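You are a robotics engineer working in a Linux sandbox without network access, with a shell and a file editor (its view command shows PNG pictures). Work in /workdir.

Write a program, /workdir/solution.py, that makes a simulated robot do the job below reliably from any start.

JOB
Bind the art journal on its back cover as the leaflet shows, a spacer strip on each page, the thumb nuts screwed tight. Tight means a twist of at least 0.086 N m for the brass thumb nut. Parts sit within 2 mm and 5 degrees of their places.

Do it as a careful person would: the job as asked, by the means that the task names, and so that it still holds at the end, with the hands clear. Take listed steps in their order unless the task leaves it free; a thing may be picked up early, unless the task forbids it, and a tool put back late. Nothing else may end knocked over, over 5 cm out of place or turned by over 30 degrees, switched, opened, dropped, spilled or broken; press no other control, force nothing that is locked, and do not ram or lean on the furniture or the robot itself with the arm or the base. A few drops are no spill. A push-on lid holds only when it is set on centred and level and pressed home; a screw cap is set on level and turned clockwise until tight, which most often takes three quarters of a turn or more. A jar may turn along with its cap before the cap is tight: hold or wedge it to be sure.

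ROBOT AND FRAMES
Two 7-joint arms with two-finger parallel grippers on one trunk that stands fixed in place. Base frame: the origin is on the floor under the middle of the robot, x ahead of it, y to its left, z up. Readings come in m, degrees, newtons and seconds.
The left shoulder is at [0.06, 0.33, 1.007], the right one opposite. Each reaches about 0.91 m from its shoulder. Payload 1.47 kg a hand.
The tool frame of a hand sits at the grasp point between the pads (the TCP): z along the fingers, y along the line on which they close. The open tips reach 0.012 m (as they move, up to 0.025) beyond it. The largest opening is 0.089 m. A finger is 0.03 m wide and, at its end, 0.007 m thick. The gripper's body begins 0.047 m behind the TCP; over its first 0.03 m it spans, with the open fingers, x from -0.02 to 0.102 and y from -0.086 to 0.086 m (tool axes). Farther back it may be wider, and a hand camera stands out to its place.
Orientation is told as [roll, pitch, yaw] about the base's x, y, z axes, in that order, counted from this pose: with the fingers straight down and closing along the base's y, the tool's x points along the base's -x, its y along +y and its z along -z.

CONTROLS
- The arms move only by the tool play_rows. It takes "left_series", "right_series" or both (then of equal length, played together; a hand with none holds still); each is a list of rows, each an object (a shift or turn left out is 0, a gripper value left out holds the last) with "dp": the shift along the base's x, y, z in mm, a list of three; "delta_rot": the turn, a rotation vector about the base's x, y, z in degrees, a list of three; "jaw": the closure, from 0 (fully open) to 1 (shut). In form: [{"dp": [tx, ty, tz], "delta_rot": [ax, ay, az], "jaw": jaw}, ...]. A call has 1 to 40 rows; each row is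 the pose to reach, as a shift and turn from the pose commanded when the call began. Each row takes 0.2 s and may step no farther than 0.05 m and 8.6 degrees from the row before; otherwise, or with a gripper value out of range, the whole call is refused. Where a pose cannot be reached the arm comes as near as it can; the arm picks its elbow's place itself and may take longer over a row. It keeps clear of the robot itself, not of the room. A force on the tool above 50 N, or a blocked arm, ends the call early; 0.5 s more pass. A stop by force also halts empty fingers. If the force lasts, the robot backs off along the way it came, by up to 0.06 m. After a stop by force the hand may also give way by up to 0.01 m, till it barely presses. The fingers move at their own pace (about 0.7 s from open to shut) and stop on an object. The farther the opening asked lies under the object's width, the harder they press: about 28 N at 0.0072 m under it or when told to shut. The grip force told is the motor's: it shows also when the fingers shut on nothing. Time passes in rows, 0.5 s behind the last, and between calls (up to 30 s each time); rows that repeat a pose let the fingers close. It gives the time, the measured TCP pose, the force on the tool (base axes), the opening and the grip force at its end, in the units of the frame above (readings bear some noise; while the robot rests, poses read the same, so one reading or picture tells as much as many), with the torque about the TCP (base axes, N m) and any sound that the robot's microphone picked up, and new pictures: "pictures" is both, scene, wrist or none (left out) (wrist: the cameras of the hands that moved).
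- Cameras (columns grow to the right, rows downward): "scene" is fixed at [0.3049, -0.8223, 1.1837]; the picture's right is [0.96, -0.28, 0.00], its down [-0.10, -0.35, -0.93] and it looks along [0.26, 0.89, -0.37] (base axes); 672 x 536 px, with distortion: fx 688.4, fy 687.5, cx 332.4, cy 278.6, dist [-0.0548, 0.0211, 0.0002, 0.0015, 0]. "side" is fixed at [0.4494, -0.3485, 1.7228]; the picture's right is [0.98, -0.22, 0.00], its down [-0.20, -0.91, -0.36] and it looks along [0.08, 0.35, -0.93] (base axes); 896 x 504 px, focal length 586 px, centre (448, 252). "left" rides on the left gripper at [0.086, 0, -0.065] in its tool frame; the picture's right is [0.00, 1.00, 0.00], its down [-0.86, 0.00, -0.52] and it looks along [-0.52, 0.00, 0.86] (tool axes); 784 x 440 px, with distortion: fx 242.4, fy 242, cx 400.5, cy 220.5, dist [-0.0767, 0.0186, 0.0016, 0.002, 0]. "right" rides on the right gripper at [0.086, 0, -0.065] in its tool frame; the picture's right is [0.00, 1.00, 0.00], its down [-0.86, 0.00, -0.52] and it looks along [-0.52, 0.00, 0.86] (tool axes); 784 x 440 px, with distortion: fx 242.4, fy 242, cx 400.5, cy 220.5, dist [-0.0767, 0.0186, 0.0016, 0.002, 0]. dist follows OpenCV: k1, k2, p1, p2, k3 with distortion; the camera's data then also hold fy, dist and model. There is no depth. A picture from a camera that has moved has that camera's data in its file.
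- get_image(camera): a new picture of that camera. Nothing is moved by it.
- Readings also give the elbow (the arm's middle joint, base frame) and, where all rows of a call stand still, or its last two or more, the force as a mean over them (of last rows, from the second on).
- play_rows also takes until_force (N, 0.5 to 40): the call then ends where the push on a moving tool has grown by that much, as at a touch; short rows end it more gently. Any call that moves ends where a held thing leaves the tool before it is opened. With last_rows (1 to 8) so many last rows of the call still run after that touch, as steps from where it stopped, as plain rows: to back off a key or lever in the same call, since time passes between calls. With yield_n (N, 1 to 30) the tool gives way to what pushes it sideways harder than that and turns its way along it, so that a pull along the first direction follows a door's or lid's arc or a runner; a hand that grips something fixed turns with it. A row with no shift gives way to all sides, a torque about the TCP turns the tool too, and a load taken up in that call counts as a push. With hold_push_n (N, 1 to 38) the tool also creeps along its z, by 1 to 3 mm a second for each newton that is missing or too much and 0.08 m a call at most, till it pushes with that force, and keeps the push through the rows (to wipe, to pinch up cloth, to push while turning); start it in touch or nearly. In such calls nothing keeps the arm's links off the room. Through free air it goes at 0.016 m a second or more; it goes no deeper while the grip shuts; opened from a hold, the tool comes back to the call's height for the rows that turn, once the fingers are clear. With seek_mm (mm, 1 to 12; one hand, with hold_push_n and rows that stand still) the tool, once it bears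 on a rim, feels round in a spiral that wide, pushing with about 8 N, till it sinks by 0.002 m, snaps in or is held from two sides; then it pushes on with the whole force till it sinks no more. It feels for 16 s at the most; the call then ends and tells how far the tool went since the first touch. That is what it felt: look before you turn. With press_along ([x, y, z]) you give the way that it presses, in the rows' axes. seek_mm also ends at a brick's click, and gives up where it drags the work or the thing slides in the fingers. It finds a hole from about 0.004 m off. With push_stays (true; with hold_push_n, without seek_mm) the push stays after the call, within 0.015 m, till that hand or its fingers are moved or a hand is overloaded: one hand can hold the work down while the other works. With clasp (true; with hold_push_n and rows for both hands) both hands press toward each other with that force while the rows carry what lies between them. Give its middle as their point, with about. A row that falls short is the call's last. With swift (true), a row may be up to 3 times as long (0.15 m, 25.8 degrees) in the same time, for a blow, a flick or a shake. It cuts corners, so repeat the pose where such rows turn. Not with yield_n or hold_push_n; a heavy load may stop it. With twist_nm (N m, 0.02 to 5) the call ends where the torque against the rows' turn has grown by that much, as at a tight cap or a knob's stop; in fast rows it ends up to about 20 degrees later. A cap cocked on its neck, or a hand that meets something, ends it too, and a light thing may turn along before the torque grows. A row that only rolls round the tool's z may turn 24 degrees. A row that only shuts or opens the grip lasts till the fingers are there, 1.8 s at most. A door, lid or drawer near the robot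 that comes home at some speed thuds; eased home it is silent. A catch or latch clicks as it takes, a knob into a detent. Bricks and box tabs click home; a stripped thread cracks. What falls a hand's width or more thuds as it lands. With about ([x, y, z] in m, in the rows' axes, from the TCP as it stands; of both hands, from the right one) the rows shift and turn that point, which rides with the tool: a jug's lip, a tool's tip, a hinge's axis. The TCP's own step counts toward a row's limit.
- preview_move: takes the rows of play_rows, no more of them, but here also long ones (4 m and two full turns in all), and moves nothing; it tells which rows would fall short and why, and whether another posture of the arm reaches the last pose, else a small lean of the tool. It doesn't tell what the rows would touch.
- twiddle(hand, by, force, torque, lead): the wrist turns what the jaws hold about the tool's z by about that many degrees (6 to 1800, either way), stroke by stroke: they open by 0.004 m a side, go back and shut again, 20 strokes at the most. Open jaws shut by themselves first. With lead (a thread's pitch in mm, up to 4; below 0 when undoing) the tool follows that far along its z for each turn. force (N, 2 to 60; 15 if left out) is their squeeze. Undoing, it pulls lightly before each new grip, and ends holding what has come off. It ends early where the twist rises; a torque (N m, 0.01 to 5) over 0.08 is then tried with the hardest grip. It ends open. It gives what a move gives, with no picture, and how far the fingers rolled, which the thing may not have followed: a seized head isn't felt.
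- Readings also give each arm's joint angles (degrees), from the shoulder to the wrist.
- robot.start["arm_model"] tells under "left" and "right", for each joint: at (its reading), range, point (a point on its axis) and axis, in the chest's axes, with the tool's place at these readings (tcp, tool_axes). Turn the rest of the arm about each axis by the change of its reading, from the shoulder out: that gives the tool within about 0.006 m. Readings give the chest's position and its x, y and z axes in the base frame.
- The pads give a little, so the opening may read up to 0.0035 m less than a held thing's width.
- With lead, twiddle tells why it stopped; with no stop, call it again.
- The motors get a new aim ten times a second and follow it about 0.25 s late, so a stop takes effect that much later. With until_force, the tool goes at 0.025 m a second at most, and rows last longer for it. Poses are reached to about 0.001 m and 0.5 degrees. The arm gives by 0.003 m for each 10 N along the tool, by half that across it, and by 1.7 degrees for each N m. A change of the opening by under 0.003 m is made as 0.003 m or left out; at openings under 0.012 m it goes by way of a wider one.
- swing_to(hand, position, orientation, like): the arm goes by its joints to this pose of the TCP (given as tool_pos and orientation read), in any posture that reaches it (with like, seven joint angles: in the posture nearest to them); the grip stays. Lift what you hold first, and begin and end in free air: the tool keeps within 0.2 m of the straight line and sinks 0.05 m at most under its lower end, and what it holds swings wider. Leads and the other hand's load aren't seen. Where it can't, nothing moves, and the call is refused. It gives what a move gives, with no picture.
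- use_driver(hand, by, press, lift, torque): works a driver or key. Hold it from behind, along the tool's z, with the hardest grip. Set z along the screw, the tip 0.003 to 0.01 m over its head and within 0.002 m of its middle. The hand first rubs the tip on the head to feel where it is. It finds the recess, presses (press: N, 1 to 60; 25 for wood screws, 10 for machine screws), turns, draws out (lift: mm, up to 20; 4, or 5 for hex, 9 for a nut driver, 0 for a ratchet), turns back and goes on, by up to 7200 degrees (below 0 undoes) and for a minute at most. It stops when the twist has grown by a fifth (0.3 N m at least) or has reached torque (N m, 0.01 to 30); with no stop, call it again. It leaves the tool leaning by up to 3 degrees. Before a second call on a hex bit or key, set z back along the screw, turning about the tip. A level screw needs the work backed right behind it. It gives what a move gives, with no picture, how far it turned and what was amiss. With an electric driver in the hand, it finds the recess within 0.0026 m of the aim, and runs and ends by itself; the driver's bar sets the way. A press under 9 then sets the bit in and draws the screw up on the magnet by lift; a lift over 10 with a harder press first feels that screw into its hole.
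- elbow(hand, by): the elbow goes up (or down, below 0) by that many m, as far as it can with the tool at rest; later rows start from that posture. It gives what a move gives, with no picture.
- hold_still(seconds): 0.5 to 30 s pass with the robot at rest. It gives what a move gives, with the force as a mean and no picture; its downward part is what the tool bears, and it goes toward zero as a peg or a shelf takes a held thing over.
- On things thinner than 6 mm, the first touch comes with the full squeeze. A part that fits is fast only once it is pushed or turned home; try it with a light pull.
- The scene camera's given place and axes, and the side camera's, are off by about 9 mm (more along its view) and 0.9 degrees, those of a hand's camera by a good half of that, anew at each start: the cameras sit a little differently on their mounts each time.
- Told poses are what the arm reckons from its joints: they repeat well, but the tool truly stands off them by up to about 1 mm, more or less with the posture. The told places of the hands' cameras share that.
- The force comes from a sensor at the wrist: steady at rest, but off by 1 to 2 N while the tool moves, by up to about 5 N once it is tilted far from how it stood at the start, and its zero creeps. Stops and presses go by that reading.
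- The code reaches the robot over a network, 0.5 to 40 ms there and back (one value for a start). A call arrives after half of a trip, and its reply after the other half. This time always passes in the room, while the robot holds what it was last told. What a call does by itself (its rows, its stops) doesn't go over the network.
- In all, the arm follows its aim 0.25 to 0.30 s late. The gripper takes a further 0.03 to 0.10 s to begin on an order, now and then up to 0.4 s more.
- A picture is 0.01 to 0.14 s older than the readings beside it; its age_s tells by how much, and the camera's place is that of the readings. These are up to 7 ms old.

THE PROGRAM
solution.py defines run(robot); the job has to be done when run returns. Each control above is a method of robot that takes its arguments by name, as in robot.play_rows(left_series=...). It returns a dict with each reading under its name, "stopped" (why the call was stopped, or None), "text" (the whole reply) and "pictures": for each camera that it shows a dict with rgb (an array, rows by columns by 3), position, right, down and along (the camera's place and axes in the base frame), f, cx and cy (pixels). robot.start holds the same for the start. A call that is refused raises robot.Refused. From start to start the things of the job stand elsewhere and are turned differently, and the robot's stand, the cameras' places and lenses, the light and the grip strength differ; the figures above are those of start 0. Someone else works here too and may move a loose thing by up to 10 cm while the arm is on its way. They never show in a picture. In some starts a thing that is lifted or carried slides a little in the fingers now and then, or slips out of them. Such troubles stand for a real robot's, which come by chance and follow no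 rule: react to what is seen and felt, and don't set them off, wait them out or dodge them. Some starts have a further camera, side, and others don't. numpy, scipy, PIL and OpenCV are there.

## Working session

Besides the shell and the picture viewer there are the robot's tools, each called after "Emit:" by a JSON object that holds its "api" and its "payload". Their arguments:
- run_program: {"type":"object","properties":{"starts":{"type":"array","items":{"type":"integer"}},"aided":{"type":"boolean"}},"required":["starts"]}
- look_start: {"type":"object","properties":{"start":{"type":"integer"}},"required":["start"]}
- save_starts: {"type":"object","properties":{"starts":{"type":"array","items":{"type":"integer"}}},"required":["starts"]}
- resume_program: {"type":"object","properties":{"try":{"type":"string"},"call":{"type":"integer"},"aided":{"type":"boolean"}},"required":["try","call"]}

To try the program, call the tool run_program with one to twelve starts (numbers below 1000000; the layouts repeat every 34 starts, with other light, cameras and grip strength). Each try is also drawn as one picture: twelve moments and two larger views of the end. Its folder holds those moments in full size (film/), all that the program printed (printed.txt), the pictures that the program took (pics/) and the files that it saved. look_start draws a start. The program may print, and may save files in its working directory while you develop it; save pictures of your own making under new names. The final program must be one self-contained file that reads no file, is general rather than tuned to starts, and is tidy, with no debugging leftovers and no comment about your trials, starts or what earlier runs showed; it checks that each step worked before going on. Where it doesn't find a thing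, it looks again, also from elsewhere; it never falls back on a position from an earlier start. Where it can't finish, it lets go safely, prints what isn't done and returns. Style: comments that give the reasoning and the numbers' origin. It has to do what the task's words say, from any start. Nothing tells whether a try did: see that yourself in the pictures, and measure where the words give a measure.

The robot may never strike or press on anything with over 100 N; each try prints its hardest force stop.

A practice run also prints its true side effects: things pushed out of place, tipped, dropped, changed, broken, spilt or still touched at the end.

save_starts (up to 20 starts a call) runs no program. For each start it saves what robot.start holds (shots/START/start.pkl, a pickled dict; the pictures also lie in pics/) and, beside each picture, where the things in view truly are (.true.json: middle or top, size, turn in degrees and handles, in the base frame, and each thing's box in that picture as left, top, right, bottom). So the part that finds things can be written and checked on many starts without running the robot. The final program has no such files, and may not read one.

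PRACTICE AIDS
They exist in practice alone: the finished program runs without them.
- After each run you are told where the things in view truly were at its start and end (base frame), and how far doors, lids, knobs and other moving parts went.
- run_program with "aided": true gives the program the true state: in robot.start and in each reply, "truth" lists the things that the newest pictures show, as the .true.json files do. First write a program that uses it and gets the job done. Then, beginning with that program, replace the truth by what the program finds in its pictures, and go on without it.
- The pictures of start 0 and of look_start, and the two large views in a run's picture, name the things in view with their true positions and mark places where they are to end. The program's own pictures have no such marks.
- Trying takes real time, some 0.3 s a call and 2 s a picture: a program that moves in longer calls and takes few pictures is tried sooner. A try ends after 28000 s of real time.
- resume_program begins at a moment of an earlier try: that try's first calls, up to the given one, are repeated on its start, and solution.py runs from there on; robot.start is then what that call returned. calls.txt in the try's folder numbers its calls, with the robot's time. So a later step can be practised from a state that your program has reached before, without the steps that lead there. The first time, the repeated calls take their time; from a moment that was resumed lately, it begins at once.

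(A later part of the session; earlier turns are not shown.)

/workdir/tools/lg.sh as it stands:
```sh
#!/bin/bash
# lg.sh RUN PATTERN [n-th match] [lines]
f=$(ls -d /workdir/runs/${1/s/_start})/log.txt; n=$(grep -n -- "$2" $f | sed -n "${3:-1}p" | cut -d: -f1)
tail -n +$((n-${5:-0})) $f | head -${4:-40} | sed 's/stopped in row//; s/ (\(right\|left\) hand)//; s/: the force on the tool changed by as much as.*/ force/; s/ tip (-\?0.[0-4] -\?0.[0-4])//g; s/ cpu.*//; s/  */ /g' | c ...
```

```bash
cd /workdir; cat src/camera.py src/vision.py src/survey.py
```

```text
BOARD_TINT = (0.23, -0.46, 5.0)   # the board's own tint, before a camera's cast and exposure


def mean_seen(values):
    values = np.ravel(values)
    return np.nanmean(values) if np.isfinite(values).any() else np.nan


class View:
    """One picture, the place of the camera that took it, and the convex bodies of the hand that hide part of it."""

    def __init__(self, picture, bodies=(), mount=np.zeros(6), board=None):
        self.rgb = picture["rgb"]
        self.focal = np.array([picture["f"], picture.get("fy") or picture["f"]])
        self.centre = np.array([picture["cx"], picture["cy"]])
        self.dist = np.array(picture.get("dist") if picture.get("dist") is not None else np.zeros(5), float)
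        self.origin = np.array(picture["position"], float)
        self.axes = Rot.from_matrix(np.transpose([picture[k] for k in ("right", "down", "along")])).as_matrix()
        self.bodies, self.board, self.alike = bodies, board, {}
        self.remount(mount)

    def remount(self, mount):
        """Correct the camera's pose by a shift and a rotation vector in its own axes."""
        self.origin = self.origin + self.axes @ mount[:3]
        self.axes = self.axes @ Rot.from_rotvec(mount[3:]).as_matrix()
        self.hide([])

    def hide(self, bodies):
        """Take no notice of what shows where these convex bodies are."""
        self.bodies = [*self.bodies, *bodies]
        hidden = np.zeros(self.rgb.shape[:2], np.uint8)
        for corners in self.bodies:
            cv2.fillConvexPoly(hidden, cv2.convexHull(self.project(corners).round().astype(np.int32)), 1)
        self.hidden = cv2.dilate(hidden, np.ones((3, 3), np.uint8))

    def sample(self, image, pixels):
        """Values of an image of this view at pixels; NaN outside it and behind the hand."""
        u, v = pixels.astype(np.float32).transpose(2, 0, 1)
        values = cv2.remap(image, u, v, cv2.INTER_LINEAR)
        values[cv2.remap(self.hidden, u, v, cv2.INTER_NEAREST, borderValue=1) > 0] = np.nan
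        return values

    @cached_property
    def colour(self):
        return cv2.GaussianBlur(self.rgb.astype(np.float32), (0, 0), 0.6)

    def raw_tint(self):
        red, green, blue = np.log(self.colour + 4).transpose(2, 0, 1)
        return np.dstack([red - green, blue - green, green])

    def find_board_tint(self):
        """How the lit board shows in this picture: the commonest tint near the board's own."""
        some, board = self.raw_tint()[::3, ::3].reshape(-1, 3), np.array(BOARD_TINT)
        for spread in (0.13, 0.08, 0.06):
            alike = some[np.hypot(some[:, 0] - board[0], (some[:, 1] - board[1]) / 1.5) < spread]
            if len(alike) > 50:
                board = np.median(alike[alike[:, 2] >= np.percentile(alike[:, 2], 70)], axis=0)
        return board

    @cached_property
    def tint(self):
        """The tint against the board's. Shade is lit by the warm room, so it is redder and less blue; that is taken out."""
        tint = self.raw_tint() - (self.find_board_tint() if self.board is None else self.board)
        return (tint + tint[..., 2:].clip(-1.5, 0) * (0.07, -0.1, 0)).astype(np.float32)

    def likeness(self, bounds):
        """0 to 1 for each pixel: does its tint lie within these (softened) bounds?"""
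        if bounds not in self.alike:
            alike = np.ones(self.hidden.shape, np.float32)
            for channel, (low, high) in zip(self.tint.transpose(2, 0, 1), bounds):
                for bound, inward in ((low, 1), (high, -1)):
                    soft = inward * (0.025 + 0.12 * abs(bound))
                    alike *= ramp(channel, bound - soft, bound + soft)
            if bounds in (NUT.tint, GOLD):   # the highlight on brass has the colour of the lamp
                alike[binary_fill_holes(alike > 0.5) & (self.tint[..., 2] > 0)] = 1.0
            self.alike[bounds] = alike
        return self.alike[bounds]

    def share(self, bounds, points):
        """How much of what shows at these points has this tint; NaN if none of them shows."""
        return mean_seen(self.sample(self.likeness(bounds), self.project(points)[None]))

    def project(self, points):
        local = (points - self.origin) @ self.axes
        xy = np.clip(local[..., :2] / np.maximum(local[..., 2:], 1e-4), -4.0, 4.0)
        x, y = xy[..., 0], xy[..., 1]
        k1, k2, p1, p2, k3 = self.dist
        r2 = x * x + y * y
        gain = 1 + r2 * (k1 + r2 * (k2 + r2 * k3))
        return np.stack([x * gain + 2 * p1 * x * y + p2 * (r2 + 2 * x * x),
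                         y * gain + 2 * p2 * x * y + p1 * (r2 + 2 * y * y)], -1) * self.focal + self.centre

    def rays(self, pixels):
        """Unit rays through pixels, in the camera's own axes."""
        flat = cv2.undistortPointsIter(((pixels - self.centre) / self.focal)[:, None], np.eye(3), self.dist,
                                       None, None, (cv2.TERM_CRITERIA_COUNT, 30, 0))[:, 0]
        return unit(np.c_[flat, np.ones(len(flat))])


def calibrate(views):
    """Find how a hand camera really sits on its mount, from pictures of the still scene.

    Two rays to the same spot of texture must meet; the mount is chosen so that they do. Returns
    the mount's correction and the spots' places, or None if the pictures do not settle it.
    """
    sift = cv2.SIFT_create(contrastThreshold=0.015, enable_precise_upscale=True)
    features = []
    for view in views:
        spots, marks = sift.detectAndCompute(cv2.cvtColor(view.rgb, cv2.COLOR_RGB2GRAY), 1 - view.hidden)
        features.append((view.rays(np.array([s.pt for s in spots])), marks))
    pairs = [(i, j, features[i][0][best.queryIdx], features[j][0][best.trainIdx])
             for i in range(len(views)) for j in range(i)
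             for best, second in cv2.BFMatcher().knnMatch(features[i][1], features[j][1], k=2)
             if best.distance < 0.7 * second.distance]
    first, second, ray1, ray2 = map(np.array, zip(*pairs))
    origins, axes = np.array([v.origin for v in views]), np.array([v.axes for v in views])

    def meet(mount):
        origin, frame = origins + axes @ mount[:3], axes @ Rot.from_rotvec(mount[3:]).as_matrix()
        a, b = np.einsum("nij,nj->ni", frame[first], ray1), np.einsum("nij,nj->ni", frame[second], ray2)
        base, normal = origin[second] - origin[first], np.cross(a, b)
        sine = np.linalg.norm(normal, axis=1) + 1e-9
        far1, far2 = ((np.cross(base, r) * normal).sum(1) / sine ** 2 for r in (b, a))
        miss = (base * normal).sum(1) / sine / np.hypot(far1, far2) * views[0].focal[0]
        sound = (np.minimum(far1, far2) > 0.08) & (np.maximum(far1, far2) < 1.5) & (sine > 0.05)
        return miss, sound, origin[first] + a * far1[:, None]

    mount = np.zeros(6)
    for pixels in (6.0, 1.5, 0.5):
        miss, sound, _ = meet(mount)
        keep = sound & (abs(miss) < 3 * pixels)
        fit = least_squares(lambda m: meet(m)[0][keep], mount, loss="cauchy", f_scale=pixels, x_scale=0.002)
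        mount = fit.x
    miss, sound, places = meet(mount)
    keep = sound & (abs(miss) < 0.7)
    doubt = 0.4 * np.sqrt(np.diag(np.linalg.pinv(fit.jac.T @ fit.jac)))   # for rays good to 0.4 pixels
    return (mount, places[keep]) if keep.sum() > 100 and doubt[:3].max() < 0.0006 else None
def plan_view(views, tints, plane, half, cell):
    """Lay the views over one another on a plane. For each tint: +1 where it shows, -1 where not, 0 unseen."""
    xs, ys = (np.arange(-int(h / cell), int(h / cell) + 1) * cell for h in half)
    points = apply(plane, np.dstack([*np.meshgrid(xs, ys), np.zeros((len(ys), len(xs)))]))
    total, weights = np.zeros((len(tints), len(ys), len(xs)), np.float32), 1e-9
    for view in views:
        pixels, sight = view.project(points), view.origin - points
        shown = np.array([view.sample(view.likeness(tint), pixels) for tint in tints])
        # A view counts by the pixels that it spends on a cell.
        weight = ~np.isnan(shown[0]) * view.focal[0] ** 2 * abs(sight @ plane[:3, 2]) / np.linalg.norm(sight, axis=2) ** 3
        total += (2 * np.nan_to_num(shown) - 1) * weight
        weights = weights + weight
    return (total / weights).astype(np.float32), points


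def stencil(kind, degrees, cell):
    """Weights that sum to +1/2 over a part's outline and to -1/2 over a band around it."""
    band = max(0.004, 2 * cell)
    gap = kind.thick / 4   # seen at a slant, a thick part covers more than its footprint
    steps = int((np.hypot(kind.length, kind.width) / 2 + 2 * band) / cell)
    x, y = np.meshgrid(*[np.arange(-steps, steps + 1) * cell] * 2)
    if kind.round:
        outside = np.hypot(x, y) - kind.width / 2
    else:
        c, s = np.cos(np.radians(degrees)), np.sin(np.radians(degrees))
        outside = np.maximum(abs(c * x + s * y) - kind.length / 2, abs(c * y - s * x) - kind.width / 2)
    inner, near, far = (ramp(outside, limit + cell / 2, limit - cell / 2) for limit in (0, gap, gap + band))
    around = far - near
    return (inner / inner.sum() - around / around.sum()).astype(np.float32) / 2


def search(views, kind, centre, half, swing=90, cell=0.001, count=1):
    """The best places for a part in the plane of pose `centre`, within `half` (m, along its x and y)
    and `swing` degrees of it, as (score, pose), the best first. An empty board scores 0, a perfect match 1."""
    to_top = shift(0, 0, kind.thick * (0.5 if kind is NUT else 1.0))
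    margin = np.hypot(kind.length, kind.width) / 2 + 0.005
    (shown,), points = plan_view(views, [kind.tint], centre @ to_top, np.add(half, margin), cell)
    angles = [0.0] if kind.round else np.arange(-swing, swing + 1, 3.0)
    best, angle = np.full(shown.shape, -1.0), np.zeros(shown.shape)
    for degrees in angles:
        score = cv2.filter2D(shown, -1, stencil(kind, degrees, cell), borderType=cv2.BORDER_CONSTANT)
        angle[score > best] = degrees
        best = np.maximum(best, score)
    local = apply(invert(centre), points)
    best[(abs(local[..., :2]) > np.add(half, cell)).any(axis=2)] = -1.0
    found = []
    for _ in range(count):
        spot = np.unravel_index(np.argmax(best), best.shape)
        pose = centre @ shift(*local[spot][:2], 0) @ turn(Z, angle[spot])
        found.append((best[spot], pose))
        apart = abs(apply(invert(pose), points)[..., :2])
        best[(apart < 0.9 * np.array([kind.length, kind.width])).all(axis=2)] = -1.0
    return found


def edges_of(kind, pose, view):
    """Points on the edges that a part shows to this view (in the part's frame), the edges' outward
    normals in the picture, and on which of the part's four sides each point lies."""
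    corners = corners_of(kind.length, kind.width, kind.thick, kind.round)
    if kind is WASHER:
        corners = np.vstack([circle(kind.width / 2 - inset, z) for inset, z in
                             ((CHAMFER, 0), (0, CHAMFER), (0, kind.thick - CHAMFER), (CHAMFER, kind.thick))])
    local = (apply(pose, corners) - view.origin) @ view.axes
    hull = corners[cv2.convexHull((1000 * local[:, :2] / local[:, 2:]).astype(np.float32), returnPoints=False)[:, 0]]
    loops = [hull, circle(HOLE / 2, kind.thick, 24)] if kind is WASHER else [hull]
    segments = [ends for loop in loops for ends in zip(loop, np.roll(loop, -1, axis=0))]
    points, ahead = [], []
    for a, b in segments:
        length = np.linalg.norm(b - a)
        steps = max(30 if length > 0.014 else 1, round(length / 0.0015))   # a strip's short ends must count too
        points += [a + (b - a) * (i + 0.5) / steps for i in range(steps)]
        ahead += [(b - a) / length * 1e-4] * steps
    points = np.array(points)
    along = unit(view.project(apply(pose, points + ahead)) - view.project(apply(pose, points)))
    sides = np.round(azimuth(points / (kind.length, kind.width, 1)) / 90) % 4
    return points, np.c_[along[:, 1], -along[:, 0]], sides


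def sharpness(inner, outer):
    """The step in colour across an edge, as a share of the brightness there."""
    return np.linalg.norm(outer - inner, axis=-1) / ((inner + outer).mean(axis=-1) / 2 + 30)


def best_on_edges(views, kind, poses, handicaps):
    """Of these neighbouring poses, the one whose edges lie on the sharpest steps of colour, side by side."""
    scores = []
    for view in views:
        points, normals, sides = edges_of(kind, poses[np.argmin(handicaps)], view)
        pixels = view.project(placed(poses, points))
        sharp = np.nan_to_num(sharpness(*(view.sample(view.colour, pixels + k * normals) for k in (-0.7, 0.7))), nan=0.02)
        scores += [(sharp / (sharp + 0.12))[:, sides == side].mean(axis=1) for side in np.unique(sides)]
    return poses[np.argmax(np.mean(scores, axis=0) - handicaps)]


def edge_offsets(view, kind, pixels, normals, window):
    """How far out along each normal the part's edge lies (pixels), and how clear it is (0 to 1; NaN unseen).

    The edge is the steepest change of colour, preferring one where the part's own hue ends.
    """
    steps = np.arange(-window - 3, window + 3.01, 0.5)
    line = pixels[:, None] + normals[:, None] * steps[:, None]
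    colour, alike = view.sample(view.colour, line), view.sample(view.likeness(kind.tint), line)
    seen = ~np.isnan(alike[:, abs(steps) <= 1.5]).any(axis=1)
    span = len(steps) - 12

    def at(values, k):
        return values[:, 6 + k:6 + k + span]

    slope = np.nan_to_num(np.linalg.norm(at(colour, 1) - at(colour, -1), axis=2))
    slope /= np.nan_to_num(colour).mean(axis=(1, 2))[:, None] + 30
    ends = np.clip(sum(np.nan_to_num(at(alike, -k) - at(alike, k)) for k in (3, 4, 5, 6)) / 4, 0, 1)
    peak = (slope >= np.roll(slope, 1, axis=1)) & (slope > np.roll(slope, -1, axis=1))
    peak[:, [0, -1]] = False
    score = peak * slope / (slope + 0.08) * (0.25 + ends) * np.exp(-0.5 * (steps[6:-6] / (1.2 * window)) ** 2)
    rows, best = np.arange(len(pixels)), score.argmax(axis=1).clip(1, span - 2)
    before, top, after = (slope[rows, best + k] for k in (-1, 0, 1))
    offset = steps[6 + best] + 0.25 * np.clip((after - before) / np.maximum(2 * top - before - after, 1e-6), -1, 1)
    clear = peak[rows, best] * ramp(top, 0.02, 0.06) * (0.6 + 0.4 * ramp(ends[rows, best], 0.1, 0.5))
    return offset, np.where(seen, clear, np.nan)


Fit = namedtuple("Fit", "pose support seen doubt bias")


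def fit_outline(views, kind, pose, slack, windows=(7, 5, 3, 2, 1.5)):
    """Lay a part's outline on its edges in the views. `slack` is how far the pose may be off:
    along its own x, y, z (m) and about them (degrees). A seventh unknown takes up the fraction of a
    pixel by which blur moves all edges outward or inward."""
    def moved(x):
        return pose @ shift(x[:3]) @ turn(x[3:6])

    slack = np.r_[slack, 0.15]
    x, nudges = np.zeros(7), np.diag([1e-4] * 3 + [0.1] * 3 + [0])[:6]
    for window in windows:
        slopes, offsets, clear, sides = [], [], [], []
        for view in views:
            points, normals, side = edges_of(kind, moved(x), view)
            pixels = view.project(apply(moved(x), points))
            offset, weight = edge_offsets(view, kind, pixels + x[6] * normals, normals, window)
            slopes.append(np.transpose([((view.project(apply(moved(x + n), points)) - pixels) * normals).sum(1) / n.max()
                                        for n in nudges] + [np.ones(len(points))]))
            offsets.append(offset)
            clear.append(weight)
            sides.append(side)
        slopes, offsets, clear, sides = map(np.concatenate, (slopes, offsets, clear, sides))
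        step = np.zeros(7)
        for width in np.linspace(1.0, 0.4, 6) * window:
            # Neighbouring points share their errors, so each counts as good to 1.5 pixels only.
            weight = np.nan_to_num(clear) / (1 + ((offsets - slopes @ step) / width) ** 2) ** 2 / 1.5 ** 2
            normal = slopes.T @ (slopes * weight[:, None]) + np.diag(slack ** -2.0)
            step = np.linalg.solve(normal, slopes.T @ (weight * offsets) - x / slack ** 2)
        x = x + step
    agree = clear * (abs(offsets - slopes @ step) < 0.8)
    seen = [agree[(sides == side) & ~np.isnan(agree)] for side in range(4)]
    support = np.array([a.mean() if len(a) >= 5 else np.nan for a in seen])
    return Fit(moved(x), support, np.mean(~np.isnan(agree)), np.sqrt(np.diag(np.linalg.inv(normal)))[:6], x[6])


def spine_side(views, kind, pose):
    """The pose or its half turn, whichever has the holes (on the back cover: the posts) where they show."""
    def evidence(pose):
        if kind is BACK:
            shafts = np.array([(x, kind.spine, z) for x in POSTS for z in np.linspace(0.008, POST_TOP, 15)])
            return mean_seen([view.share(NUT.tint, apply(pose, shafts)) for view in views])
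        return mean_seen([np.median(sharpness(*(view.sample(view.colour, view.project(apply(pose, ring))[None]) for ring in rings)))
                          for view in views for x in POSTS
                          for rings in [[circle(r * HOLE, kind.thick, 16) + (x, kind.spine, 0) for r in (0.25, 0.75)]]])

    other = pose @ turn(Z, 180)
    return other if kind.spine and evidence(other) > evidence(pose) + 0.2 else pose


def is_sure(fit):
    """Three sides of a part at least show an edge where the fitted outline runs."""
    return np.sum(fit.support > 0.45) >= min(3, np.isfinite(fit.support).sum()) >= 2


def see_held(view, grip, pose):
    """Where a part is between the pads. They fix it crosswise, but it may slide and tip between them."""
    kind, pivot = grip.kind, shift(grip.offset, 0, 0)
    grid = np.array(list(product(np.arange(-0.012, 0.0121, 0.0005), [0] if kind.round else np.arange(-8, 8.1),
                                 np.arange(-0.006, 0.0061, 0.001))))
    poses = np.array([pose @ pivot @ shift(x, 0, z) @ turn(Y, tip) @ invert(pivot) for x, tip, z in grid])
    # One view can hardly tell along from down for a small part; of the two, down is the likelier slide.
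    pose = best_on_edges([view], kind, poses, 0.04 * np.linalg.norm(grid / (0.004, 8, 0.008), axis=1))
    return fit_outline([view], kind, pose, (0.0007, 0.0005, 0.001, 1, 1, 1), (2.5, 2, 1.5))


def see_stacked(views, kind, pose, slack):
    """Where a sheet lies on the book, if within 3 mm sideways and `slack` in height of the pose."""
    aside = np.arange(-0.003, 0.0031, 0.0005)
    grid = np.array(list(product(aside, aside, np.linspace(-slack, slack, 5), (-1, 0, 1))))
    poses = np.array([pose @ shift(x, y, z) @ turn(Z, yaw) for x, y, z, yaw in grid])
    pose = best_on_edges(views, kind, poses, 0.02 * np.linalg.norm(grid / (0.003, 0.003, slack, 2), axis=1))
    return fit_outline(views, kind, pose, (0.001, 0.001, slack / 2, 0.7, 0.3, 1), (2.5, 2, 1.5))


def shows(views, kind, fit):
    """Whether the part is there: its edges where they were fitted, and its tint within them."""
    inside = apply(fit.pose, outline(kind, -0.003))
    return is_sure(fit) and mean_seen([view.share(kind.tint, inside) for view in views]) > 0.3


def see_near(views, kind, pose):
    """The part, if it lies about where this pose says; else None."""
    place = search(views, kind, pose, (max(kind.length / 4, 0.008), 0.008), swing=9)[0][1]
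    fits = [fit_outline(views, kind, guess, (0.003, 0.003, 0.002, 0.7, 0.7, 2)) for guess in (pose, place)]
    fits = [fit for fit in fits if shows(views, kind, fit)]
    return max(fits, key=lambda fit: np.nanmean(fit.support)).pose if fits else None


def outline(kind, grown):
    """48 points round a part at half its height, on an outline grown by so much."""
    if kind.round:
        return circle(kind.width / 2 + grown, kind.thick / 2)
    square = circle(1, 0) / abs(circle(1, 0)).max(axis=1, keepdims=True)
    return square * (kind.length / 2 + grown, kind.width / 2 + grown, 0) + kind.thick / 2 * Z


def lean_to_fit(views, kind, pose):
    """From a level guess, shift and tilt a part until its tint shows within its outline and not round it.
    Each round draws poses round the best tenth of the last. Returns the score, as of search(), and the pose."""
    grown = np.array([-0.005, -0.0025, -0.0007, 0.0018, 0.003, 0.005])
    points, weights = np.vstack([outline(kind, by) for by in grown]), np.repeat(-np.sign(grown), 48) / (48 * len(grown))
    random = np.random.default_rng(0)
    mean, spread = np.zeros(6), np.diag([0.007, 0.007, 0.007, 20, 15, 6]) ** 2
    for _ in range(14):
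        drawn = random.multivariate_normal(mean, spread, 300)
        poses = np.array([pose @ shift(x[:3]) @ turn(x[3:] * (1, 1, not kind.round)) for x in drawn])
        shown = [2 * view.sample(view.likeness(kind.tint), view.project(placed(poses, points))) - 1 for view in views]
        scores = np.nan_to_num(shown).mean(axis=0) @ weights
        best = drawn[np.argsort(scores)[-30:]]
        mean, spread = best.mean(axis=0), 0.8 * np.cov(best.T) + 0.3 * spread
    return scores.max(), poses[scores.argmax()]


def see_astray(views, kind, around):
    """A part that was dropped or moved, within 12 cm of the level pose `around` at the height of the
    rests: it may lie on the table, on other parts or against the posts. None if it does not show."""
    hits = [hit for z in np.arange(-REST - BOARD, POST_TOP, BOARD)
            for hit in search(views, kind, around @ shift(0, 0, z), (0.12, 0.12), cell=0.002, count=2)]
    hits = [hit if kind is NUT else lean_to_fit(views, kind, hit[1]) for hit in sorted(hits, key=lambda hit: -hit[0])[:5]]
    for score, pose in sorted(hits, key=lambda hit: -hit[0]):
        fit = fit_outline(views, kind, pose, (0.003, 0.003, 0.003, 4, 4, 2), (5, 3, 2, 1.5))
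        # Across a narrow part a tilt hardly shows, so it is taken to lie flat unless that fits clearly worse.
        tips = 0.1 if kind.round else 4
        flat = level(fit.pose) if kind.round else unrolled(fit.pose)
        flat = fit_outline(views, kind, flat, (0.002, 0.002, 0.002, 0.1, tips, 2), (3, 2, 1.5))
        if kind.width < 0.02 and np.nanmean(flat.support) > np.nanmean(fit.support) - 0.12:
            fit = flat
        if score > 0.25 and is_sure(fit):
            return fit.pose
    return None
# ---------------------------------------------------------------------------------------------
# Finding the things. `bench` is a level frame under the back cover's middle, x away from the robot.
# ---------------------------------------------------------------------------------------------
def find_bench(views):
    """The bench, to a few cm, from far-off views; None if they do not show it.

    The four pages show in the same place in all views only on the plane in which they lie. The
    back cover is the plate on that plane that is navy all over; the front one bears a label.
    """
    def pages_at(height):   # looked for in all that the arms can reach in front of the robot
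        shown, points = plan_view(views, [page.tint for page in PAGES], shift(0.65, 0, height), (0.40, 0.70), 0.006)
        scores = [cv2.blur(s, (11, 11)) for s in shown]
        return sum(s.max() for s in scores), [points.reshape(-1, 3)[s.argmax()] for s in scores]

    height = max(np.arange(0.60, 0.96, 0.02), key=lambda h: pages_at(h)[0])
    height = max(height + np.arange(-0.015, 0.016, 0.005), key=lambda h: pages_at(h)[0])
    pages, places = pages_at(height)
    middle = shift(np.mean(places, axis=0) - BLUE.thick * Z) @ turn(Z, -90)
    score, pose = search(views, BACK, middle, (0.30, 0.20), swing=45, cell=0.004)[0]
    return pose @ turn(Z, 90) if pages > 0 and score > 0.2 else None


def find_level(spots, bench):
    """The height of the pages' undersides: most of the texture near the bench is the art on them."""
    heights = spots[(abs(apply(invert(bench), spots)) < (0.15, 0.35, 0.06)).all(axis=1), 2]
    alike = abs(heights - heights[:, None]) < 0.003
    return np.median(heights[alike[alike.sum(axis=1).argmax()]]) - BLUE.thick


def find_leaflet(spots, bench):
    """The middle of the leaflet's lower edge (x across it, y up it, z out of it), or None: most
    of the textured spots above and behind the board lie on its plane."""
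    local = apply(invert(bench), spots)
    spots = spots[(local[:, 2] > 0.02) & (local[:, 0] > 0) & (np.linalg.norm(local, axis=1) < 0.5)]
    if len(spots) < 30:
        return None
    threes = spots[np.random.default_rng(0).integers(len(spots), size=(300, 3))]
    normals = np.cross(threes[:, 1] - threes[:, 0], threes[:, 2] - threes[:, 0])
    on = abs(spots @ normals.T - (threes[:, 0] * normals).sum(1)) < 0.003 * np.linalg.norm(normals, axis=1)
    spots = spots[on[:, on.sum(0).argmax()]]
    normal = np.linalg.svd(spots - spots.mean(0), full_matrices=False)[2][2]
    normal *= np.sign(normal[2])
    across = unit(np.cross(Z, normal))
    pose = shift(spots.mean(0))
    pose[:3, :3] = np.transpose([across, np.cross(normal, across), normal])
    # Its margins are blank, so it is taken to stand as nearly behind the book as the print allows.
    printed, half = apply(invert(pose), spots)[:, 0], LEAFLET[0] / 2
    middle = np.clip((invert(pose) @ bench)[0, 3], np.percentile(printed, 99) - half, np.percentile(printed, 1) + half)
    return pose @ shift(middle, (bench[2, 3] - REST - pose[2, 3]) / pose[2, 1], 0)


def covers(kind, pose, point, margin=0.0):
    return (abs(apply(invert(pose), point)[:2]) < (kind.length / 2 + margin, kind.width / 2 + margin)).all()


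def find_parts(views, kind, bench, others, drops):
    """All parts of a kind that lie flat, these `drops` under the height of the rests, as (score, pose),
    the best first. `others` are parts known to be there, whose art must not be mistaken for one."""
    least = {STRIP: 0.5, WASHER: 0.6, NUT: 0.5}.get(kind, 0.3)   # between a part's score and the best of the clutter
    found = [hit for drop in drops
             for hit in search(views, kind, bench @ shift(0, 0, -drop) @ turn(Z, -90), (0.42, 0.25), cell=0.002, count=12)]
    parts = []
    for score, pose in sorted(found, key=lambda hit: -hit[0]):
        taken = [(part.kind, part.pose) for part in others] + [(kind, known) for _, known in parts]
        if score < least or any(covers(*known, pose[:3, 3], 0.004) for known in taken):
            continue
        top = apply(pose, circle(0.005, kind.thick))
        if kind is not NUT or mean_seen([view.share(GOLD, top) for view in views]) > 0.3:
            parts.append((score, pose))
    return parts


class Part:
    def __init__(self, kind, pose):
        self.kind, self.pose = kind, pose
        self.home = pose   # where it lay at first, on its rests
        self.lost = False  # if so, the pose is only where it was last known to be
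        self.missed = []   # poses in which a hand failed to get hold of it
```

```bash
cd /workdir; cat tools/x5.py tools/devtail.py tools/ev.py; for s in 11 22 16; do echo "=== $s"; python3 tools/ev.py 016s$s; done
```

```text
# injected drops, torque limit
_rs = np.random.default_rng(int(_tm.time() * 1e6) % 1000003)
_DROP = [None]; _carry = Job.carry; _way = Room.way; _play = Hand.play
def _xcarry(job, part, goal):
    n = getattr(part, 'drops', 0)
    if _sys._getframe(1).f_code.co_name == 'offer' and n < (2 if part.kind is NUT else 1) and (part.kind is not STRIP or _rs.random() < .6):
        part.drops = n + 1; _DROP[0] = 'armed', part
    elif part.kind is STRIP: part.drops = 1
    _carry(job, part, goal)
def _xway(room, *a):
    w = _way(room, *a)
    if _DROP[0]: _DROP[0] = 'now', _DROP[0][1]
    return w
def _xplay(h, poses, opening=None, **k):
    if not _DROP[0] or _DROP[0][0] != 'now': return _play(h, poses, opening, **k)
    part = _DROP[0][1]; _DROP[0] = None
    n = len(poses) if _rs.random() < .25 else int(_rs.integers(1, len(poses) + 1))
    _play(h, poses[:n]); _log('DROP', part.kind.name, n, len(poses))
    _play(h, (poses[n:] + [poses[-1]] * 2)[:2], part.kind.width + 0.008); _play(h, [h.aim] * 2, 0.0)
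    return 'dropped'
Job.carry, Room.way, Hand.play = _xcarry, _xway, _xplay
def _torque(job, nut):
    hand = job.hand; grip, start, sweep = choose_stroke(hand, job.room, nut.pose); axis = shift(0, 0, .002) @ nut.pose; first = axis @ turn(Z, start) @ grip.pose
    job.travel(first, .028); hand.move(first, step=.004, until_force=5); hand.set_jaws(0)
    for t in (.2, .24, .28, .34, .42):
        s = hand.play(stroke(axis, invert(axis) @ hand.aim, 16, step=2, press=0), twist_nm=t); _log('XQ', t, bool(s), '%.1f' % hand.bearing)
    hand.set_jaws(.028)
def _run(robot):
    job = Job(robot); job.survey(); tighten = job.tighten; place = job.place
    def limited(part, post):
        part.tries = getattr(part, 'tries', 0) + 1
        if part.tries > 7: raise KeyError
        place(part, post)
    job.place = limited
    for done, kind in enumerate(STEPS):
        job.tighten = tighten if done == 12 else lambda nut: None
        try: job.add(kind, POSTS[done % 2] if kind.round else 0.0)
        except KeyError: _log('GAVE UP', kind.name); [setattr(p, 'tries', 0) for p in job.loose]
    if job.stack[-1].kind is NUT: _torque(job, job.stack[-1])
    job.park()


# ===== DEV TAIL (not in the final program) =====
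import pickle as _pk, time as _tm, traceback as _tb, sys as _sys
_LOG = open('log.txt', 'w', buffering=1) if not globals().get('_REPLAY') else _sys.stdout
_CAP = 2500
class _TimeUp(Exception): pass
_REC = []; _TRUTH = [None]; _NPIC = [0]
def _f(v, k=1000, d=1): return '(' + ' '.join('%.*f' % (d, x * k) for x in np.ravel(v)) + ')'
def _log(*a): _LOG.write(' '.join(map(str, a)) + '\n')
def _pz(p): return _f(p[:3, 3]) + ' yaw %.1f tip %s' % (azimuth(p[:3, 0]), _f(np.degrees(np.arcsin(p[2, :2])), 1))
def _tr(kind, pose):
    key = {'washer': 'cream washer', 'thumb nut': 'brass thumb nut'}.get(kind.name, kind.name)
    T = [t for t in _TRUTH[0] or [] if t['name'] == key]
    if not T: return ''
    t = min(T, key=lambda t: np.linalg.norm(np.array(t['centre']) - pose[:3, 3]))
    return ' TRUE %s z %s yaw %s tilt %s' % (_f(t['centre'][:2], d=0), _f(t['foot_top_z'], d=0), t['yaw'], t['tilt'])
class _Rec:
    def __init__(s, robot): s._r = robot; s.start = robot.start; s.Refused = robot.Refused; s.keep('start', {}, robot.start)
    def keep(s, name, kw, r):
        q = dict(r); q['pictures'] = {n: {k: v for k, v in p.items() if k != 'rgb'} for n, p in (r.get('pictures') or {}).items()}
        _REC.append((name, kw, q))
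        if r.get('truth') is not None: _TRUTH[0] = r['truth']
    def __getattr__(s, name):
        def call(**kw):
            r = getattr(s._r, name)(**kw); s.keep(name, kw, r)
            if r.get('time', 0) > _CAP: raise _TimeUp()
            if name == 'get_image': _NPIC[0] += 1; _log('  #%d pic %d %s' % (len(_REC) - 1, _NPIC[0], kw['camera']))
            elif name != 'hold_still':
                h = kw.get('hand') or ('left' if 'left_series' in kw else 'right'); rows = kw.get(h + '_series', [])
                extra = [l for l in r['text'].split('\n') if not l.startswith(('left', 'right', 'time', 'chest', 'stopped'))]; extra = [e[-45:] for e in extra]
                _log('  #%d t%.0f %s n%d %s %s F%s Tz%.2f w%.1f %s %s' % (len(_REC) - 1, r['time'], h[0], len(rows), ' '.join('%s=%s' % (k[:5], v) for k, v in kw.items() if not k.endswith('series')), _f(r[h + '_tool_pos']), _f(r[h + '_wrist_force'], 1), r[h + '_wrist_torque'][2], r[h + '_gripper_width'] * 1000, ('STOP ' + r['stopped'].split(': ')[-1 if ': ' not in r['stopped'] else 1][:24]) if r['stopped'] else '', extra or ''))
            return r
        return call
def _wrap(name, show, owner=None):
    old = getattr(owner, name) if owner else globals()[name]
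    def new(*a, **k):
        r = old(*a, **k); show(r, *a, **k); return r
    setattr(owner, name, new) if owner else globals().__setitem__(name, new)
_wrap('fit_outline', lambda r, v, kind, *a, **k: _log('    fit', kind.name, len(v), _pz(r.pose), 'sup', _f(r.support, 1, 2), 'b%.2f' % r.bias, _tr(kind, r.pose)))
_wrap('choose_grasp', lambda r, hands, room, parts, part, *a, **k: _log('== %s %s' % (part.kind.name, _pz(part.pose)), r and '%s roll %.0f pitch %.0f off %.0f h%.0f facing %s' % (r.hand.name, np.degrees(np.arcsin(r.grip.pose[2, 0])), np.degrees(np.arcsin(r.grip.pose[2, 1])), r.grip.offset * 1000, r.grip.handicap, r.facing), 'cpu %.0f wall %.0f' % (_tm.process_time(), _tm.time() - _T0)))
_wrap('choose_stroke', lambda r, *a, **k: _log('    stroke', r[0].handicap, r[1:]))
_wrap('calibrate', lambda r, *a, **k: _log('    mount', r and (_f(r[0]), len(r[1]))))
_wrap('find_bench', lambda r, *a, **k: _log('    bench', None if r is None else _pz(r)))
_wrap('offer', lambda r, job, part, grasp: _log('    held vs grip', _pz(grasp.grip.pose @ job.hold), 'seat', _pz(grasp.seat)), Job)
_wrap('see_book', lambda r, job: _log('    book', r, _pz(job.stack[0].pose), _tr(BACK, job.stack[0].pose)), Job)
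_wrap('see_astray', lambda r, v, kind, *a: _log('    ASTRAY', kind.name, None if r is None else _pz(r) + _tr(kind, r)))
_wrap('lean_to_fit', lambda r, *a: _log('      lean %.2f' % r[0], _pz(r[1])))
_wrap('seek', lambda r, h, g: _log('    SEEK'), Hand)
_wrap('press_spine', lambda r, *a: _log('    PRESSED'), Job)
_wrap('add', lambda r, job, kind, post: _log('DONE', kind.name, len(job.stack) - 1), Job)
_wrap('lay_down', lambda r, job, part: _log('    LAID', _pz(part.pose), part.lost), Job)
_wrap('sink', lambda r, *a: _log('    left %.1f' % (r * 1000)), Hand)
_oi = Setback.__init__
def _ni(s, *a): _oi(s, *a); _log('!! SETBACK', *a)
_print = print
def print(*a):
    if 'file' not in a and not str(a[0]).startswith('Setback'): _print(*a)
Setback.__init__ = _ni
_run = run; _T0 = _tm.time()
def run(robot):
    try: _run(_Rec(robot))
    except _TimeUp: _log('TIME UP'); print('time up')
    except Exception: _log(_tb.format_exc()); print(_tb.format_exc()[-600:])
    finally:
        _log('END cpu %.0f wall %.0f' % (_tm.process_time(), _tm.time() - _T0))
        if not globals().get('_REPLAY'): _pk.dump(_REC, open('rec.pkl', 'wb'))
"""ev.py 016s5 [from-part-index to-index]: one line per attempt"""
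import sys,re,glob
d=glob.glob('/workdir/runs/'+sys.argv[1].replace('s','_start'))[0];L=open(d+'/log.txt').read().split('\n');B=None;line='';pic=0;out=[];n=0
lo,hi=(int(sys.argv[2]),int(sys.argv[3])) if len(sys.argv)>2 else (0,99)
SH={'was not gripped':'NOGRIP','met something':'MET','cannot be reached':'NOREACH','not where it was':'NOTTHERE','lies otherwise':'OTHERWISE','cannot be found':'NOTFOUND','left the':'SLIP','held thing':'SLIP','slipped':'SLIP','not show flat':'NOTFLAT','not go over':'NOPOSTS','brought':'NOTYET','not go down':'NODOWN','not lie on':'WASHERBAD'}
for l in L:
    m=re.match(r'  #\d+ pic (\d+)',l)
    if m: pic=int(m.group(1))
    m=re.search(r'book True \((\S+) (\S+)',l)
    if m and B is None: B=float(m.group(1)),float(m.group(2))
    if l.startswith('DROP'): line+=' DROP'+'/'.join(l.split()[-2:])
    elif 'ASTRAY' in l:
        m=re.search(r'\((\S+) (\S+) (\S+)\) yaw (\S+) tip \((\S+) (\S+)\)(?: TRUE \((\S+) (\S+)\) z \((\S+) (\S+)\) yaw (\S+) tilt (\S+))?',l)
        if not m: line+=' [none]'
        else:
            g=m.groups();line+=' [p%d %.0f %.0f z%.0f t%.0f,%.0f'%(pic,float(g[0])-B[0],float(g[1])-B[1],float(g[2])-700,float(g[4]),float(g[5]))
            if g[6]:
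                e=((float(g[0])-float(g[6]))**2+(float(g[1])-float(g[7]))**2)**.5;line+=' T%s%s-%s t%s'%('ERR%.0f '%e if e>2.5 else '',g[8][1:],g[9][1:],g[11])
            line+=']'
    elif l.startswith('=='):
        m=re.search(r'(left|right) roll (\S+) pitch (\S+) off (\S+)',l)
        if m: line+=' %s%s%s'%(m.group(1)[0].upper(),m.group(2),'' if m.group(3) in('0','-0') else 'p'+m.group(3))
        elif not line.endswith('-'): line+=' -'
    elif 'LAID' in l: line+=' LAID'+'?'*('True' in l)
    elif 'SEEK' in l: line+=' sk'
    elif 'PRESSED' in l: line+=' PRESSED'
    elif 'book False' in l: line+=' bookX'
    elif 'SETBACK' in l and 'dropped' not in l: line+=' '+next((v for k,v in SH.items() if k in l),l[11:60])+';'
    elif l.startswith(('DONE','GAVE','TIME','END','Traceback')):
        n+=1
        if lo<=n<=hi and line: print(n,l[:11].replace('DONE ','').replace('GAVE UP','XX'),':',line)
        line=''
=== 11
1 XX blu :  L24 DROP18/18 [p19 -4 2 z77 t-0,40 T60-00 t40] L0p4 LAID? NOTYET; [p24 -90 236 z55 t-0,-14 T49-67 t14] - NOREACH; [p27 -89 236 z55 t-0,-14 T49-67 t14] - NOREACH; [p30 -90 236 z55 t-0,-14 T49-67 t14] - NOREACH; [p33 -90 236 z55 t-0,-14 T49-67 t14] - NOREACH; [p36 -90 236 z55 t-0,-14 T49-67 t14] - NOREACH;
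2 XX spa :  L40 bookX [p41 17 0 z58 t0,4 T57-00 t4] DROP8/8 [p46 17 0 z62 t-1,0 T62-66 t4] the left arm was stopped: it fell short; the left arm was stopped: it fell short; the left arm was stopped: it fell short; the left arm was stopped: it fell short; the left arm was stopped: it fell short; the left arm was stopped: it fell short;
3 XX yel :  R36 bookX [p51 17 1 z58 t0,3 T57-00 t4] DROP15/15 [p56 -2 0 z63 t0,14 T56-73 t12] - NOREACH; [p59 -2 0 z63 t0,14 T56-73 t12] - NOREACH; [p62 -2 0 z63 t0,13 T56-73 t12] - NOREACH; [p65 -2 1 z63 t0,14 T56-73 t12] - NOREACH; [p68 -2 0 z63 t0,13 T56-73 t12] - NOREACH; [p71 -2 0 z63 t0,14 T56-73 t12] - NOREACH;
4 XX spa :  - R0 LAID - NOTYET; - R0 LAID - NOTYET; - R0 LAID - NOTYET; - R0 LAID - NOTYET; - R0 LAID - NOTYET; - R0 LAID - NOTYET; - R0 LAID - NOTYET;
5 XX gre :  - L0p-7 LAID - NOTYET; - L0p-7 LAID - NOTYET; - L0p-7 NOGRIP; [p94 76 233 z56 t-0,0 T57-62 t0] - NOREACH; [p97 76 233 z56 t-0,0 T57-62 t0] - NOREACH; [p100 76 233 z56 t-0,0 T57-62 t0] - NOREACH; [p103 76 233 z56 t-0,0 T57-62 t0] - NOREACH;
6 XX spa :  - L0 LAID - NOTYET; - L0 LAID - NOTYET; - L0 LAID - NOTYET; - L0 LAID - NOTYET; - L0 LAID - NOTYET; - L0 LAID - NOTYET; - L0 LAID - NOTYET;
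7 XX pin :  - NOREACH; [p120 -16 237 z57 t0,0 T57-62 t0] L28 bookX [p125 21 1 z58 t-0,5 T57-00 t4] DROP12/15 [p130 -18 23 z63 t-0,14 T56-75 t15] - NOREACH; [p133 -18 23 z63 t-0,14 T56-75 t15] - NOREACH; [p136 -18 23 z63 t-0,14 T56-75 t15] - NOREACH; [p139 -18 23 z64 t0,16 T56-75 t15] - NOREACH; [p142 -18 23 z64 t-0,16 T56-75 t15] - NOREACH;
8 XX spa :  - L0 LAID - NOTYET; - L0 LAID - NOTYET; - L0 LAID - NOTYET; - L0 LAID - NOTYET; - L0 LAID - NOTYET; - L0 LAID - NOTYET; - L0 LAID - NOTYET;
9 XX fro :  - R16p7 LAID - NOTYET; - R0 OTHERWISE; - R0 LAID - NOTYET; - R0 OTHERWISE; - R0 LAID - NOTYET; - R0 OTHERWISE; - R0 LAID - NOTYET;
10 washer :  R20 bookX [none] DROP14/14 [p177 39 -41 z64 t-0,-0 T63-67 t4]
11 XX was :  L16 bookX [none] DROP9/15 [p187 -21 -56 z61 t0,0 T59-67 t11] - NOREACH; [p190 -20 -56 z61 t0,0 T59-67 t11] - NOREACH; [p193 -20 -55 z61 t7,13 T59-67 t11] - NOREACH; [p196 -20 -55 z61 t0,0 T59-67 t11] - NOREACH; [p199 -20 -55 z62 t8,14 T59-67 t11] - NOREACH; [p202 -20 -55 z61 t0,0 T59-67 t11] - NOREACH;
12 XX thu :  L28 bookX [p207 20 0 z58 t-0,5 T57-00 t4] SLIP; DROP2/8 [p212 -46 118 z48 t-0,0 T49-61 t0] L28 bookX [none] DROP12/12 [none] [none] [p252 36 -8 z67 t-0,-0 TERR3 59-86 t105] L32 bookX [none] NOTTHERE; [none] [none] [p303 36 -9 z67 t-0,-0 TERR3 59-86 t105] L32 bookX [none] NOTTHERE; [none] [none] [none] NOTFOUND; [none] [none] [none] NOTFOUND;
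13 TIME UP :  L16 bookX [none] DROP6/14 [p410 -54 -75 z48 t-0,0 T49-61 t0] L16 DROP8/8 [none]
=== 22
1 XX blu :  L0 DROP16/18 [p21 -14 17 z61 t0,1 T60-65 t0] L0 NOGRIP; [p26 -15 17 z61 t-0,1 T60-65 t0] L0 NOGRIP; [p31 -5 17 z61 t-0,1 T60-65 t0] L0 NOGRIP; [p36 -1 17 z61 t0,-1 T60-65 t0] L0 NOGRIP; [p41 -1 17 z61 t-0,1 T60-65 t0] L0 NOGRIP; [p46 2 18 z61 t-0,1 T60-65 t0] L0 NOGRIP;
2 spacer :  L0 bookX [none] OTHERWISE; L0 bookX [none] sk sk sk
3 yellow :  R0 OTHERWISE; R0 DROP15/15 [p72 -0 1 z67 t-0,1 T65-71 t0] PRESSED
4 spacer :  L0 OTHERWISE; L0 DROP2/8 [p80 -64 -79 z57 t-1,0 T57-60 t0] L0
5 XX gre :  L0 OTHERWISE; L8 DROP2/18 [p93 36 236 z59 t-0,-3 T57-65 t3] - NOREACH; [p96 36 236 z59 t-0,-2 T57-65 t3] - NOREACH; [p99 36 236 z59 t-0,-2 T57-65 t3] - NOREACH; [p102 36 236 z59 t-0,-2 T57-65 t3] - NOREACH; [p105 36 236 z59 t-0,-2 T57-65 t3] - NOREACH;
6 spacer :  L0 OTHERWISE; L0 DROP6/6 [p113 18 0 z71 t-3,-0 T68-71 t0] PRESSED
7 XX pin :  - NOREACH; [p116 -13 234 z58 t-0,-0 T57-62 t0] - NOREACH; [none] [none] [none] [none] NOTFOUND; [none] [none] [none] [none] NOTFOUND; [none] [none] [none] [none] NOTFOUND; [none] [none] [none] [none] NOTFOUND; [none] [none] [none] [none] NOTFOUND;
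8 spacer :  L0 NOTTHERE; [p362 -89 -58 z50 t0,-0 T49-52 t180] L0
9 front  :  R0 bookX [none] OTHERWISE; R0 bookX [none] DROP4/19 [p383 -3 -240 z58 t-0,-0 T57-60 t0] R0 NOPOSTS; LAID R0 bookX [none] OTHERWISE; R0 bookX [none] sk sk sk bookX NOTFLAT; [p407 -2 5 z75 t0,11 T69-82 t10] PRESSED
10 TIME UP :  R0 bookX [p412 -2 5 z75 t0,11 T69-82 t10] OTHERWISE; R0 bookX [p418 -2 5 z74 t0,11 T69-82 t10] DROP9/13 [p423 -12 -105 z50 t0,-0 T49-52 t0] R0 bookX [p428 -2 5 z75 t0,11 T69-82 t10] WASHERBAD; [p434 -28 -42 z75 t13,2 T71-79 t11] - NOREACH; [p437 -28 -42 z75 t11,3 T71-79 t11] - NOREACH; [p440 -28 -42 z75 t12,1 T71-79 t11] - NOREACH;
=== 16
1 blue p :  L0 DROP18/18 [p19 2 0 z74 t-3,20 T61-93 t21] PRESSED
2 spacer :  L4 NOPOSTS; LAID L4
3 yellow :  R8 DROP8/14 [p38 -17 -95 z60 t-9,1 T49-72 t9] L16 LAID? NOTYET; [p43 -107 237 z58 t0,-0 T57-62 t0] L0 sk sk
4 XX spa :  L4 DROP3/7 [p55 -46 43 z49 t-1,0 T49-52 t180] - NOREACH; [p58 -46 43 z49 t-1,-0 T49-52 t180] - NOREACH; [p61 -46 43 z49 t-1,0 T49-52 t180] - NOREACH; [p64 -46 43 z49 t-0,-0 T49-52 t180] - NOREACH; [p67 -46 43 z49 t-0,0 T49-52 t180] - NOREACH; [p70 -46 43 z49 t-0,0 T49-52 t180] - NOREACH;
5 green  :  L0 DROP9/17 [p77 -17 139 z57 t-6,-3 T49-70 t7] L4 LAID L0 bookX NOTFLAT; [p89 1 1 z71 t0,-5 T68-79 t6] PRESSED
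6 XX spa :  L4 DROP5/8 [p96 -44 -28 z52 t3,-0 T49-57 t178] - NOREACH; [p99 -44 -27 z51 t3,-0 T49-57 t178] - NOREACH; [p102 -44 -28 z52 t3,0 T49-57 t178] - NOREACH; [p105 -44 -28 z52 t3,0 T49-57 t178] - NOREACH; [p108 -43 -28 z52 t3,-0 T49-57 t178] - NOREACH; [p111 -44 -28 z52 t3,-0 T49-57 t178] - NOREACH;
7 pink p :  L0 DROP6/14 [p118 -15 137 z52 t0,-2 T49-58 t3] L0 NOGRIP; [p125 -2 136 z50 t-0,1 T49-54 t0] L0 sk bookX NOTFLAT; [p133 1 0 z76 t0,-10 T70-86 t11] PRESSED
8 XX spa :  [p136 -46 44 z48 t-0,-0 T49-52 t180] - NOREACH; [p139 -46 44 z49 t1,-0 T49-52 t180] - NOREACH; [p142 -46 45 z48 t0,-0 T49-52 t180] - NOREACH; [p145 -46 44 z49 t-1,0 T49-52 t180] - NOREACH; [p148 -46 44 z48 t-1,-0 T49-52 t180] - NOREACH; [p151 -46 44 z48 t-1,0 T49-52 t180] - NOREACH; [p154 -46 44 z48 t0,-0 T49-52 t180] - NOREACH;
9 front  :  R8 DROP4/17 [p161 -17 -234 z58 t-0,-0 T57-60 t0] R8 bookX [p166 0 1 z77 t0,-11 T70-86 t11] sk sk bookX NOTFLAT; [p174 0 1 z81 t0,-15 T74-91 t14] PRESSED
10 washer :  R4 bookX [p179 0 2 z81 t0,-18 T73-92 t16] DROP13/13 [p184 19 -41 z80 t-14,2 T75-85 t16]
11 washer :  L8 bookX [p189 0 1 z81 t0,-17 T72-92 t16] DROP1/14 [p194 -98 -184 z51 t0,0 T49-52 t0] L4 bookX [p199 0 0 z81 t0,-17 T72-92 t16] NOGRIP; [p204 -92 -185 z50 t0,-0 T49-52 t0] R16 bookX [p209 0 1 z81 t-0,-18 T72-92 t16] NOGRIP; [p214 -94 -184 z51 t0,-0 T49-52 t0] R16 bookX [p219 0 2 z81 t0,-18 T72-92 t16] WASHERBAD; [p225 18 43 z80 t-16,2 T76-84 t16]
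12 XX thu :  R4 bookX [p230 0 1 z81 t-0,-17 T72-92 t16] SLIP; DROP3/3 [p235 -108 -341 z44 t-0,-0 T40-52 t180] R4 bookX [p240 0 1 z81 t-0,17 T72-92 t16] DROP1/17 [p245 -98 -321 z44 t-0,-0 T40-52 t180] R16 bookX [p250 0 1 z81 t0,-18 T72-92 t16] the nut did not go onto its post; LAID L8 bookX [p260 1 0 z81 t-0,16 T72-92 t16] NOTTHERE; [p264 -118 219 z52 t-0,0 T46-70 t139] L16 bookX [p269 1 0 z80 t-0,16 T72-92 t16] the nut did not go onto its post; LAID L8 bookX [p279 1 -0 z80 t-0,16 T72-92 t16] NOTTHERE;
13 TIME UP :  [p283 -106 251 z51 t0,-0 T49-61 t180] L0 bookX [p288 1 -0 z81 t0,-16 T72-92 t16] the nut did not go onto its post; LAID L0 bookX [p298 1 0 z80 t0,-16 T72-92 t16]
```

```bash
cd /workdir; grep -h XQ runs/016_start*/log.txt; W=150 tools/lg.sh 016s22 "was not gripped" 1 3 24; echo ...; W=150 tools/lg.sh 016s22 "was not gripped" 3 3 14; echo ...;  W=150 tools/lg.sh 016s2 "was not gripped" 1 3 14; echo ...;  W=150 tools/lg.sh 016s16 "was not gripped" 1 3 14
```

```text
XQ 0.2 True 25.8
XQ 0.24 False 9.8
XQ 0.28 False -6.0
XQ 0.34 False -22.0
XQ 0.42 False -37.9
XQ 0.2 False 74.0
XQ 0.24 False 58.0
XQ 0.28 False 42.1
XQ 0.34 False 26.1
XQ 0.42 False 10.1
XQ 0.2 True 88.9
XQ 0.24 False 73.0
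XQ 0.28 False 57.2
XQ 0.34 False 41.1
XQ 0.42 False 25.2
 lean 0.77 (634.6 92.3 761.0) yaw -89.7
 lean 0.78 (634.6 92.2 761.2) yaw -89.8
 lean 0.78 (634.6 92.3 761.1) yaw -89.8 tip (0.5 -0.4)
...
 #124 pic 32 left
 fit blue page 1 (642.4 92.4 761.4) yaw -89.6 tip (0.3 1.0) sup (0.96 0.95 0.85 0.95) b0.04 TRUE (643 92) z (760 765) yaw -90.0 tilt 0
 fit blue page 1 (642.4 92.3 761.4) yaw -89.6 tip (0.3 1.0) sup (0.95 0.94 0.85 0.96) b0.03 TRUE (643 92) z (760 765) yaw -90.0 tilt 0
...
 #139 pic 34 left
 fit spacer strip 1 (650.4 35.1 765.2) yaw -90.1 sup (0.73 0.76 0.50 0.80) b-0.00 TRUE (650 35) z (762 769) yaw -90.0 tilt 15
 fit spacer strip 1 (650.4 35.1 765.2) yaw -90.1 sup (0.73 0.76 0.50 0.80) b-0.00 TRUE (650 35) z (762 769) yaw -90.0 tilt 15
...
 fit green page 2 (697.7 25.6 772.3) yaw -90.4 tip (-0.1 -1.1) sup (0.49 0.47 0.35 0.92) b-0.11 TRUE (699 26) z (768 779) yaw -90.0 tilt 6
 book True (697.2 25.6 761.7) yaw -90.4 TRUE (698 25) z (757 795) yaw -90.0 tilt 0
 #499 t843 l n1 (697.2 25.6 831.8) F(-0.1 0.1 -1.0) Tz-0.01 w88.9 
```

```bash
cd /workdir; for r in 012_start0 012_start1 012_start19 012_start22 012_start5 012_start6 014_start0 014_start11 014_start17 014_start19 014_start22 014_start23 014_start31 014_start5 014_start6 014_start8; do echo "$r done=$(grep -c '^DONE' runs/$r/log.txt) slips=$(grep -c 'STOP the held\|STOP.*left the' runs/$r/log.txt)"; done; grep -h "STOP" runs/014_start*/log.txt | sed 's/.*STOP//' | cut -c1-25 | sort | uniq -c | sort -rn | head
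```

```text
012_start0 done=0 slips=0
012_start1 done=0 slips=0
012_start19 done=0 slips=0
012_start22 done=0 slips=0
012_start5 done=0 slips=1
012_start6 done=0 slips=0
014_start0 done=2 slips=0
014_start11 done=10 slips=1
014_start17 done=13 slips=0
014_start19 done=0 slips=0
014_start22 done=3 slips=0
014_start23 done=0 slips=0
014_start31 done=0 slips=0
014_start5 done=0 slips=1
014_start6 done=13 slips=0
014_start8 done=6 slips=3
     28  stopped in row 4 (right 
     28  stopped in row 4 (left h
     22  stopped in row 5 (right 
     22  stopped in row 5 (left h
     21  stopped in row 3 (right 
     18  stopped in row 6 (left h
     17  stopped in row 7 (right 
     12  stopped in row 6 (right 
      8  stopped in row 7 (left h
      7  stopped in row 9 (right 
```

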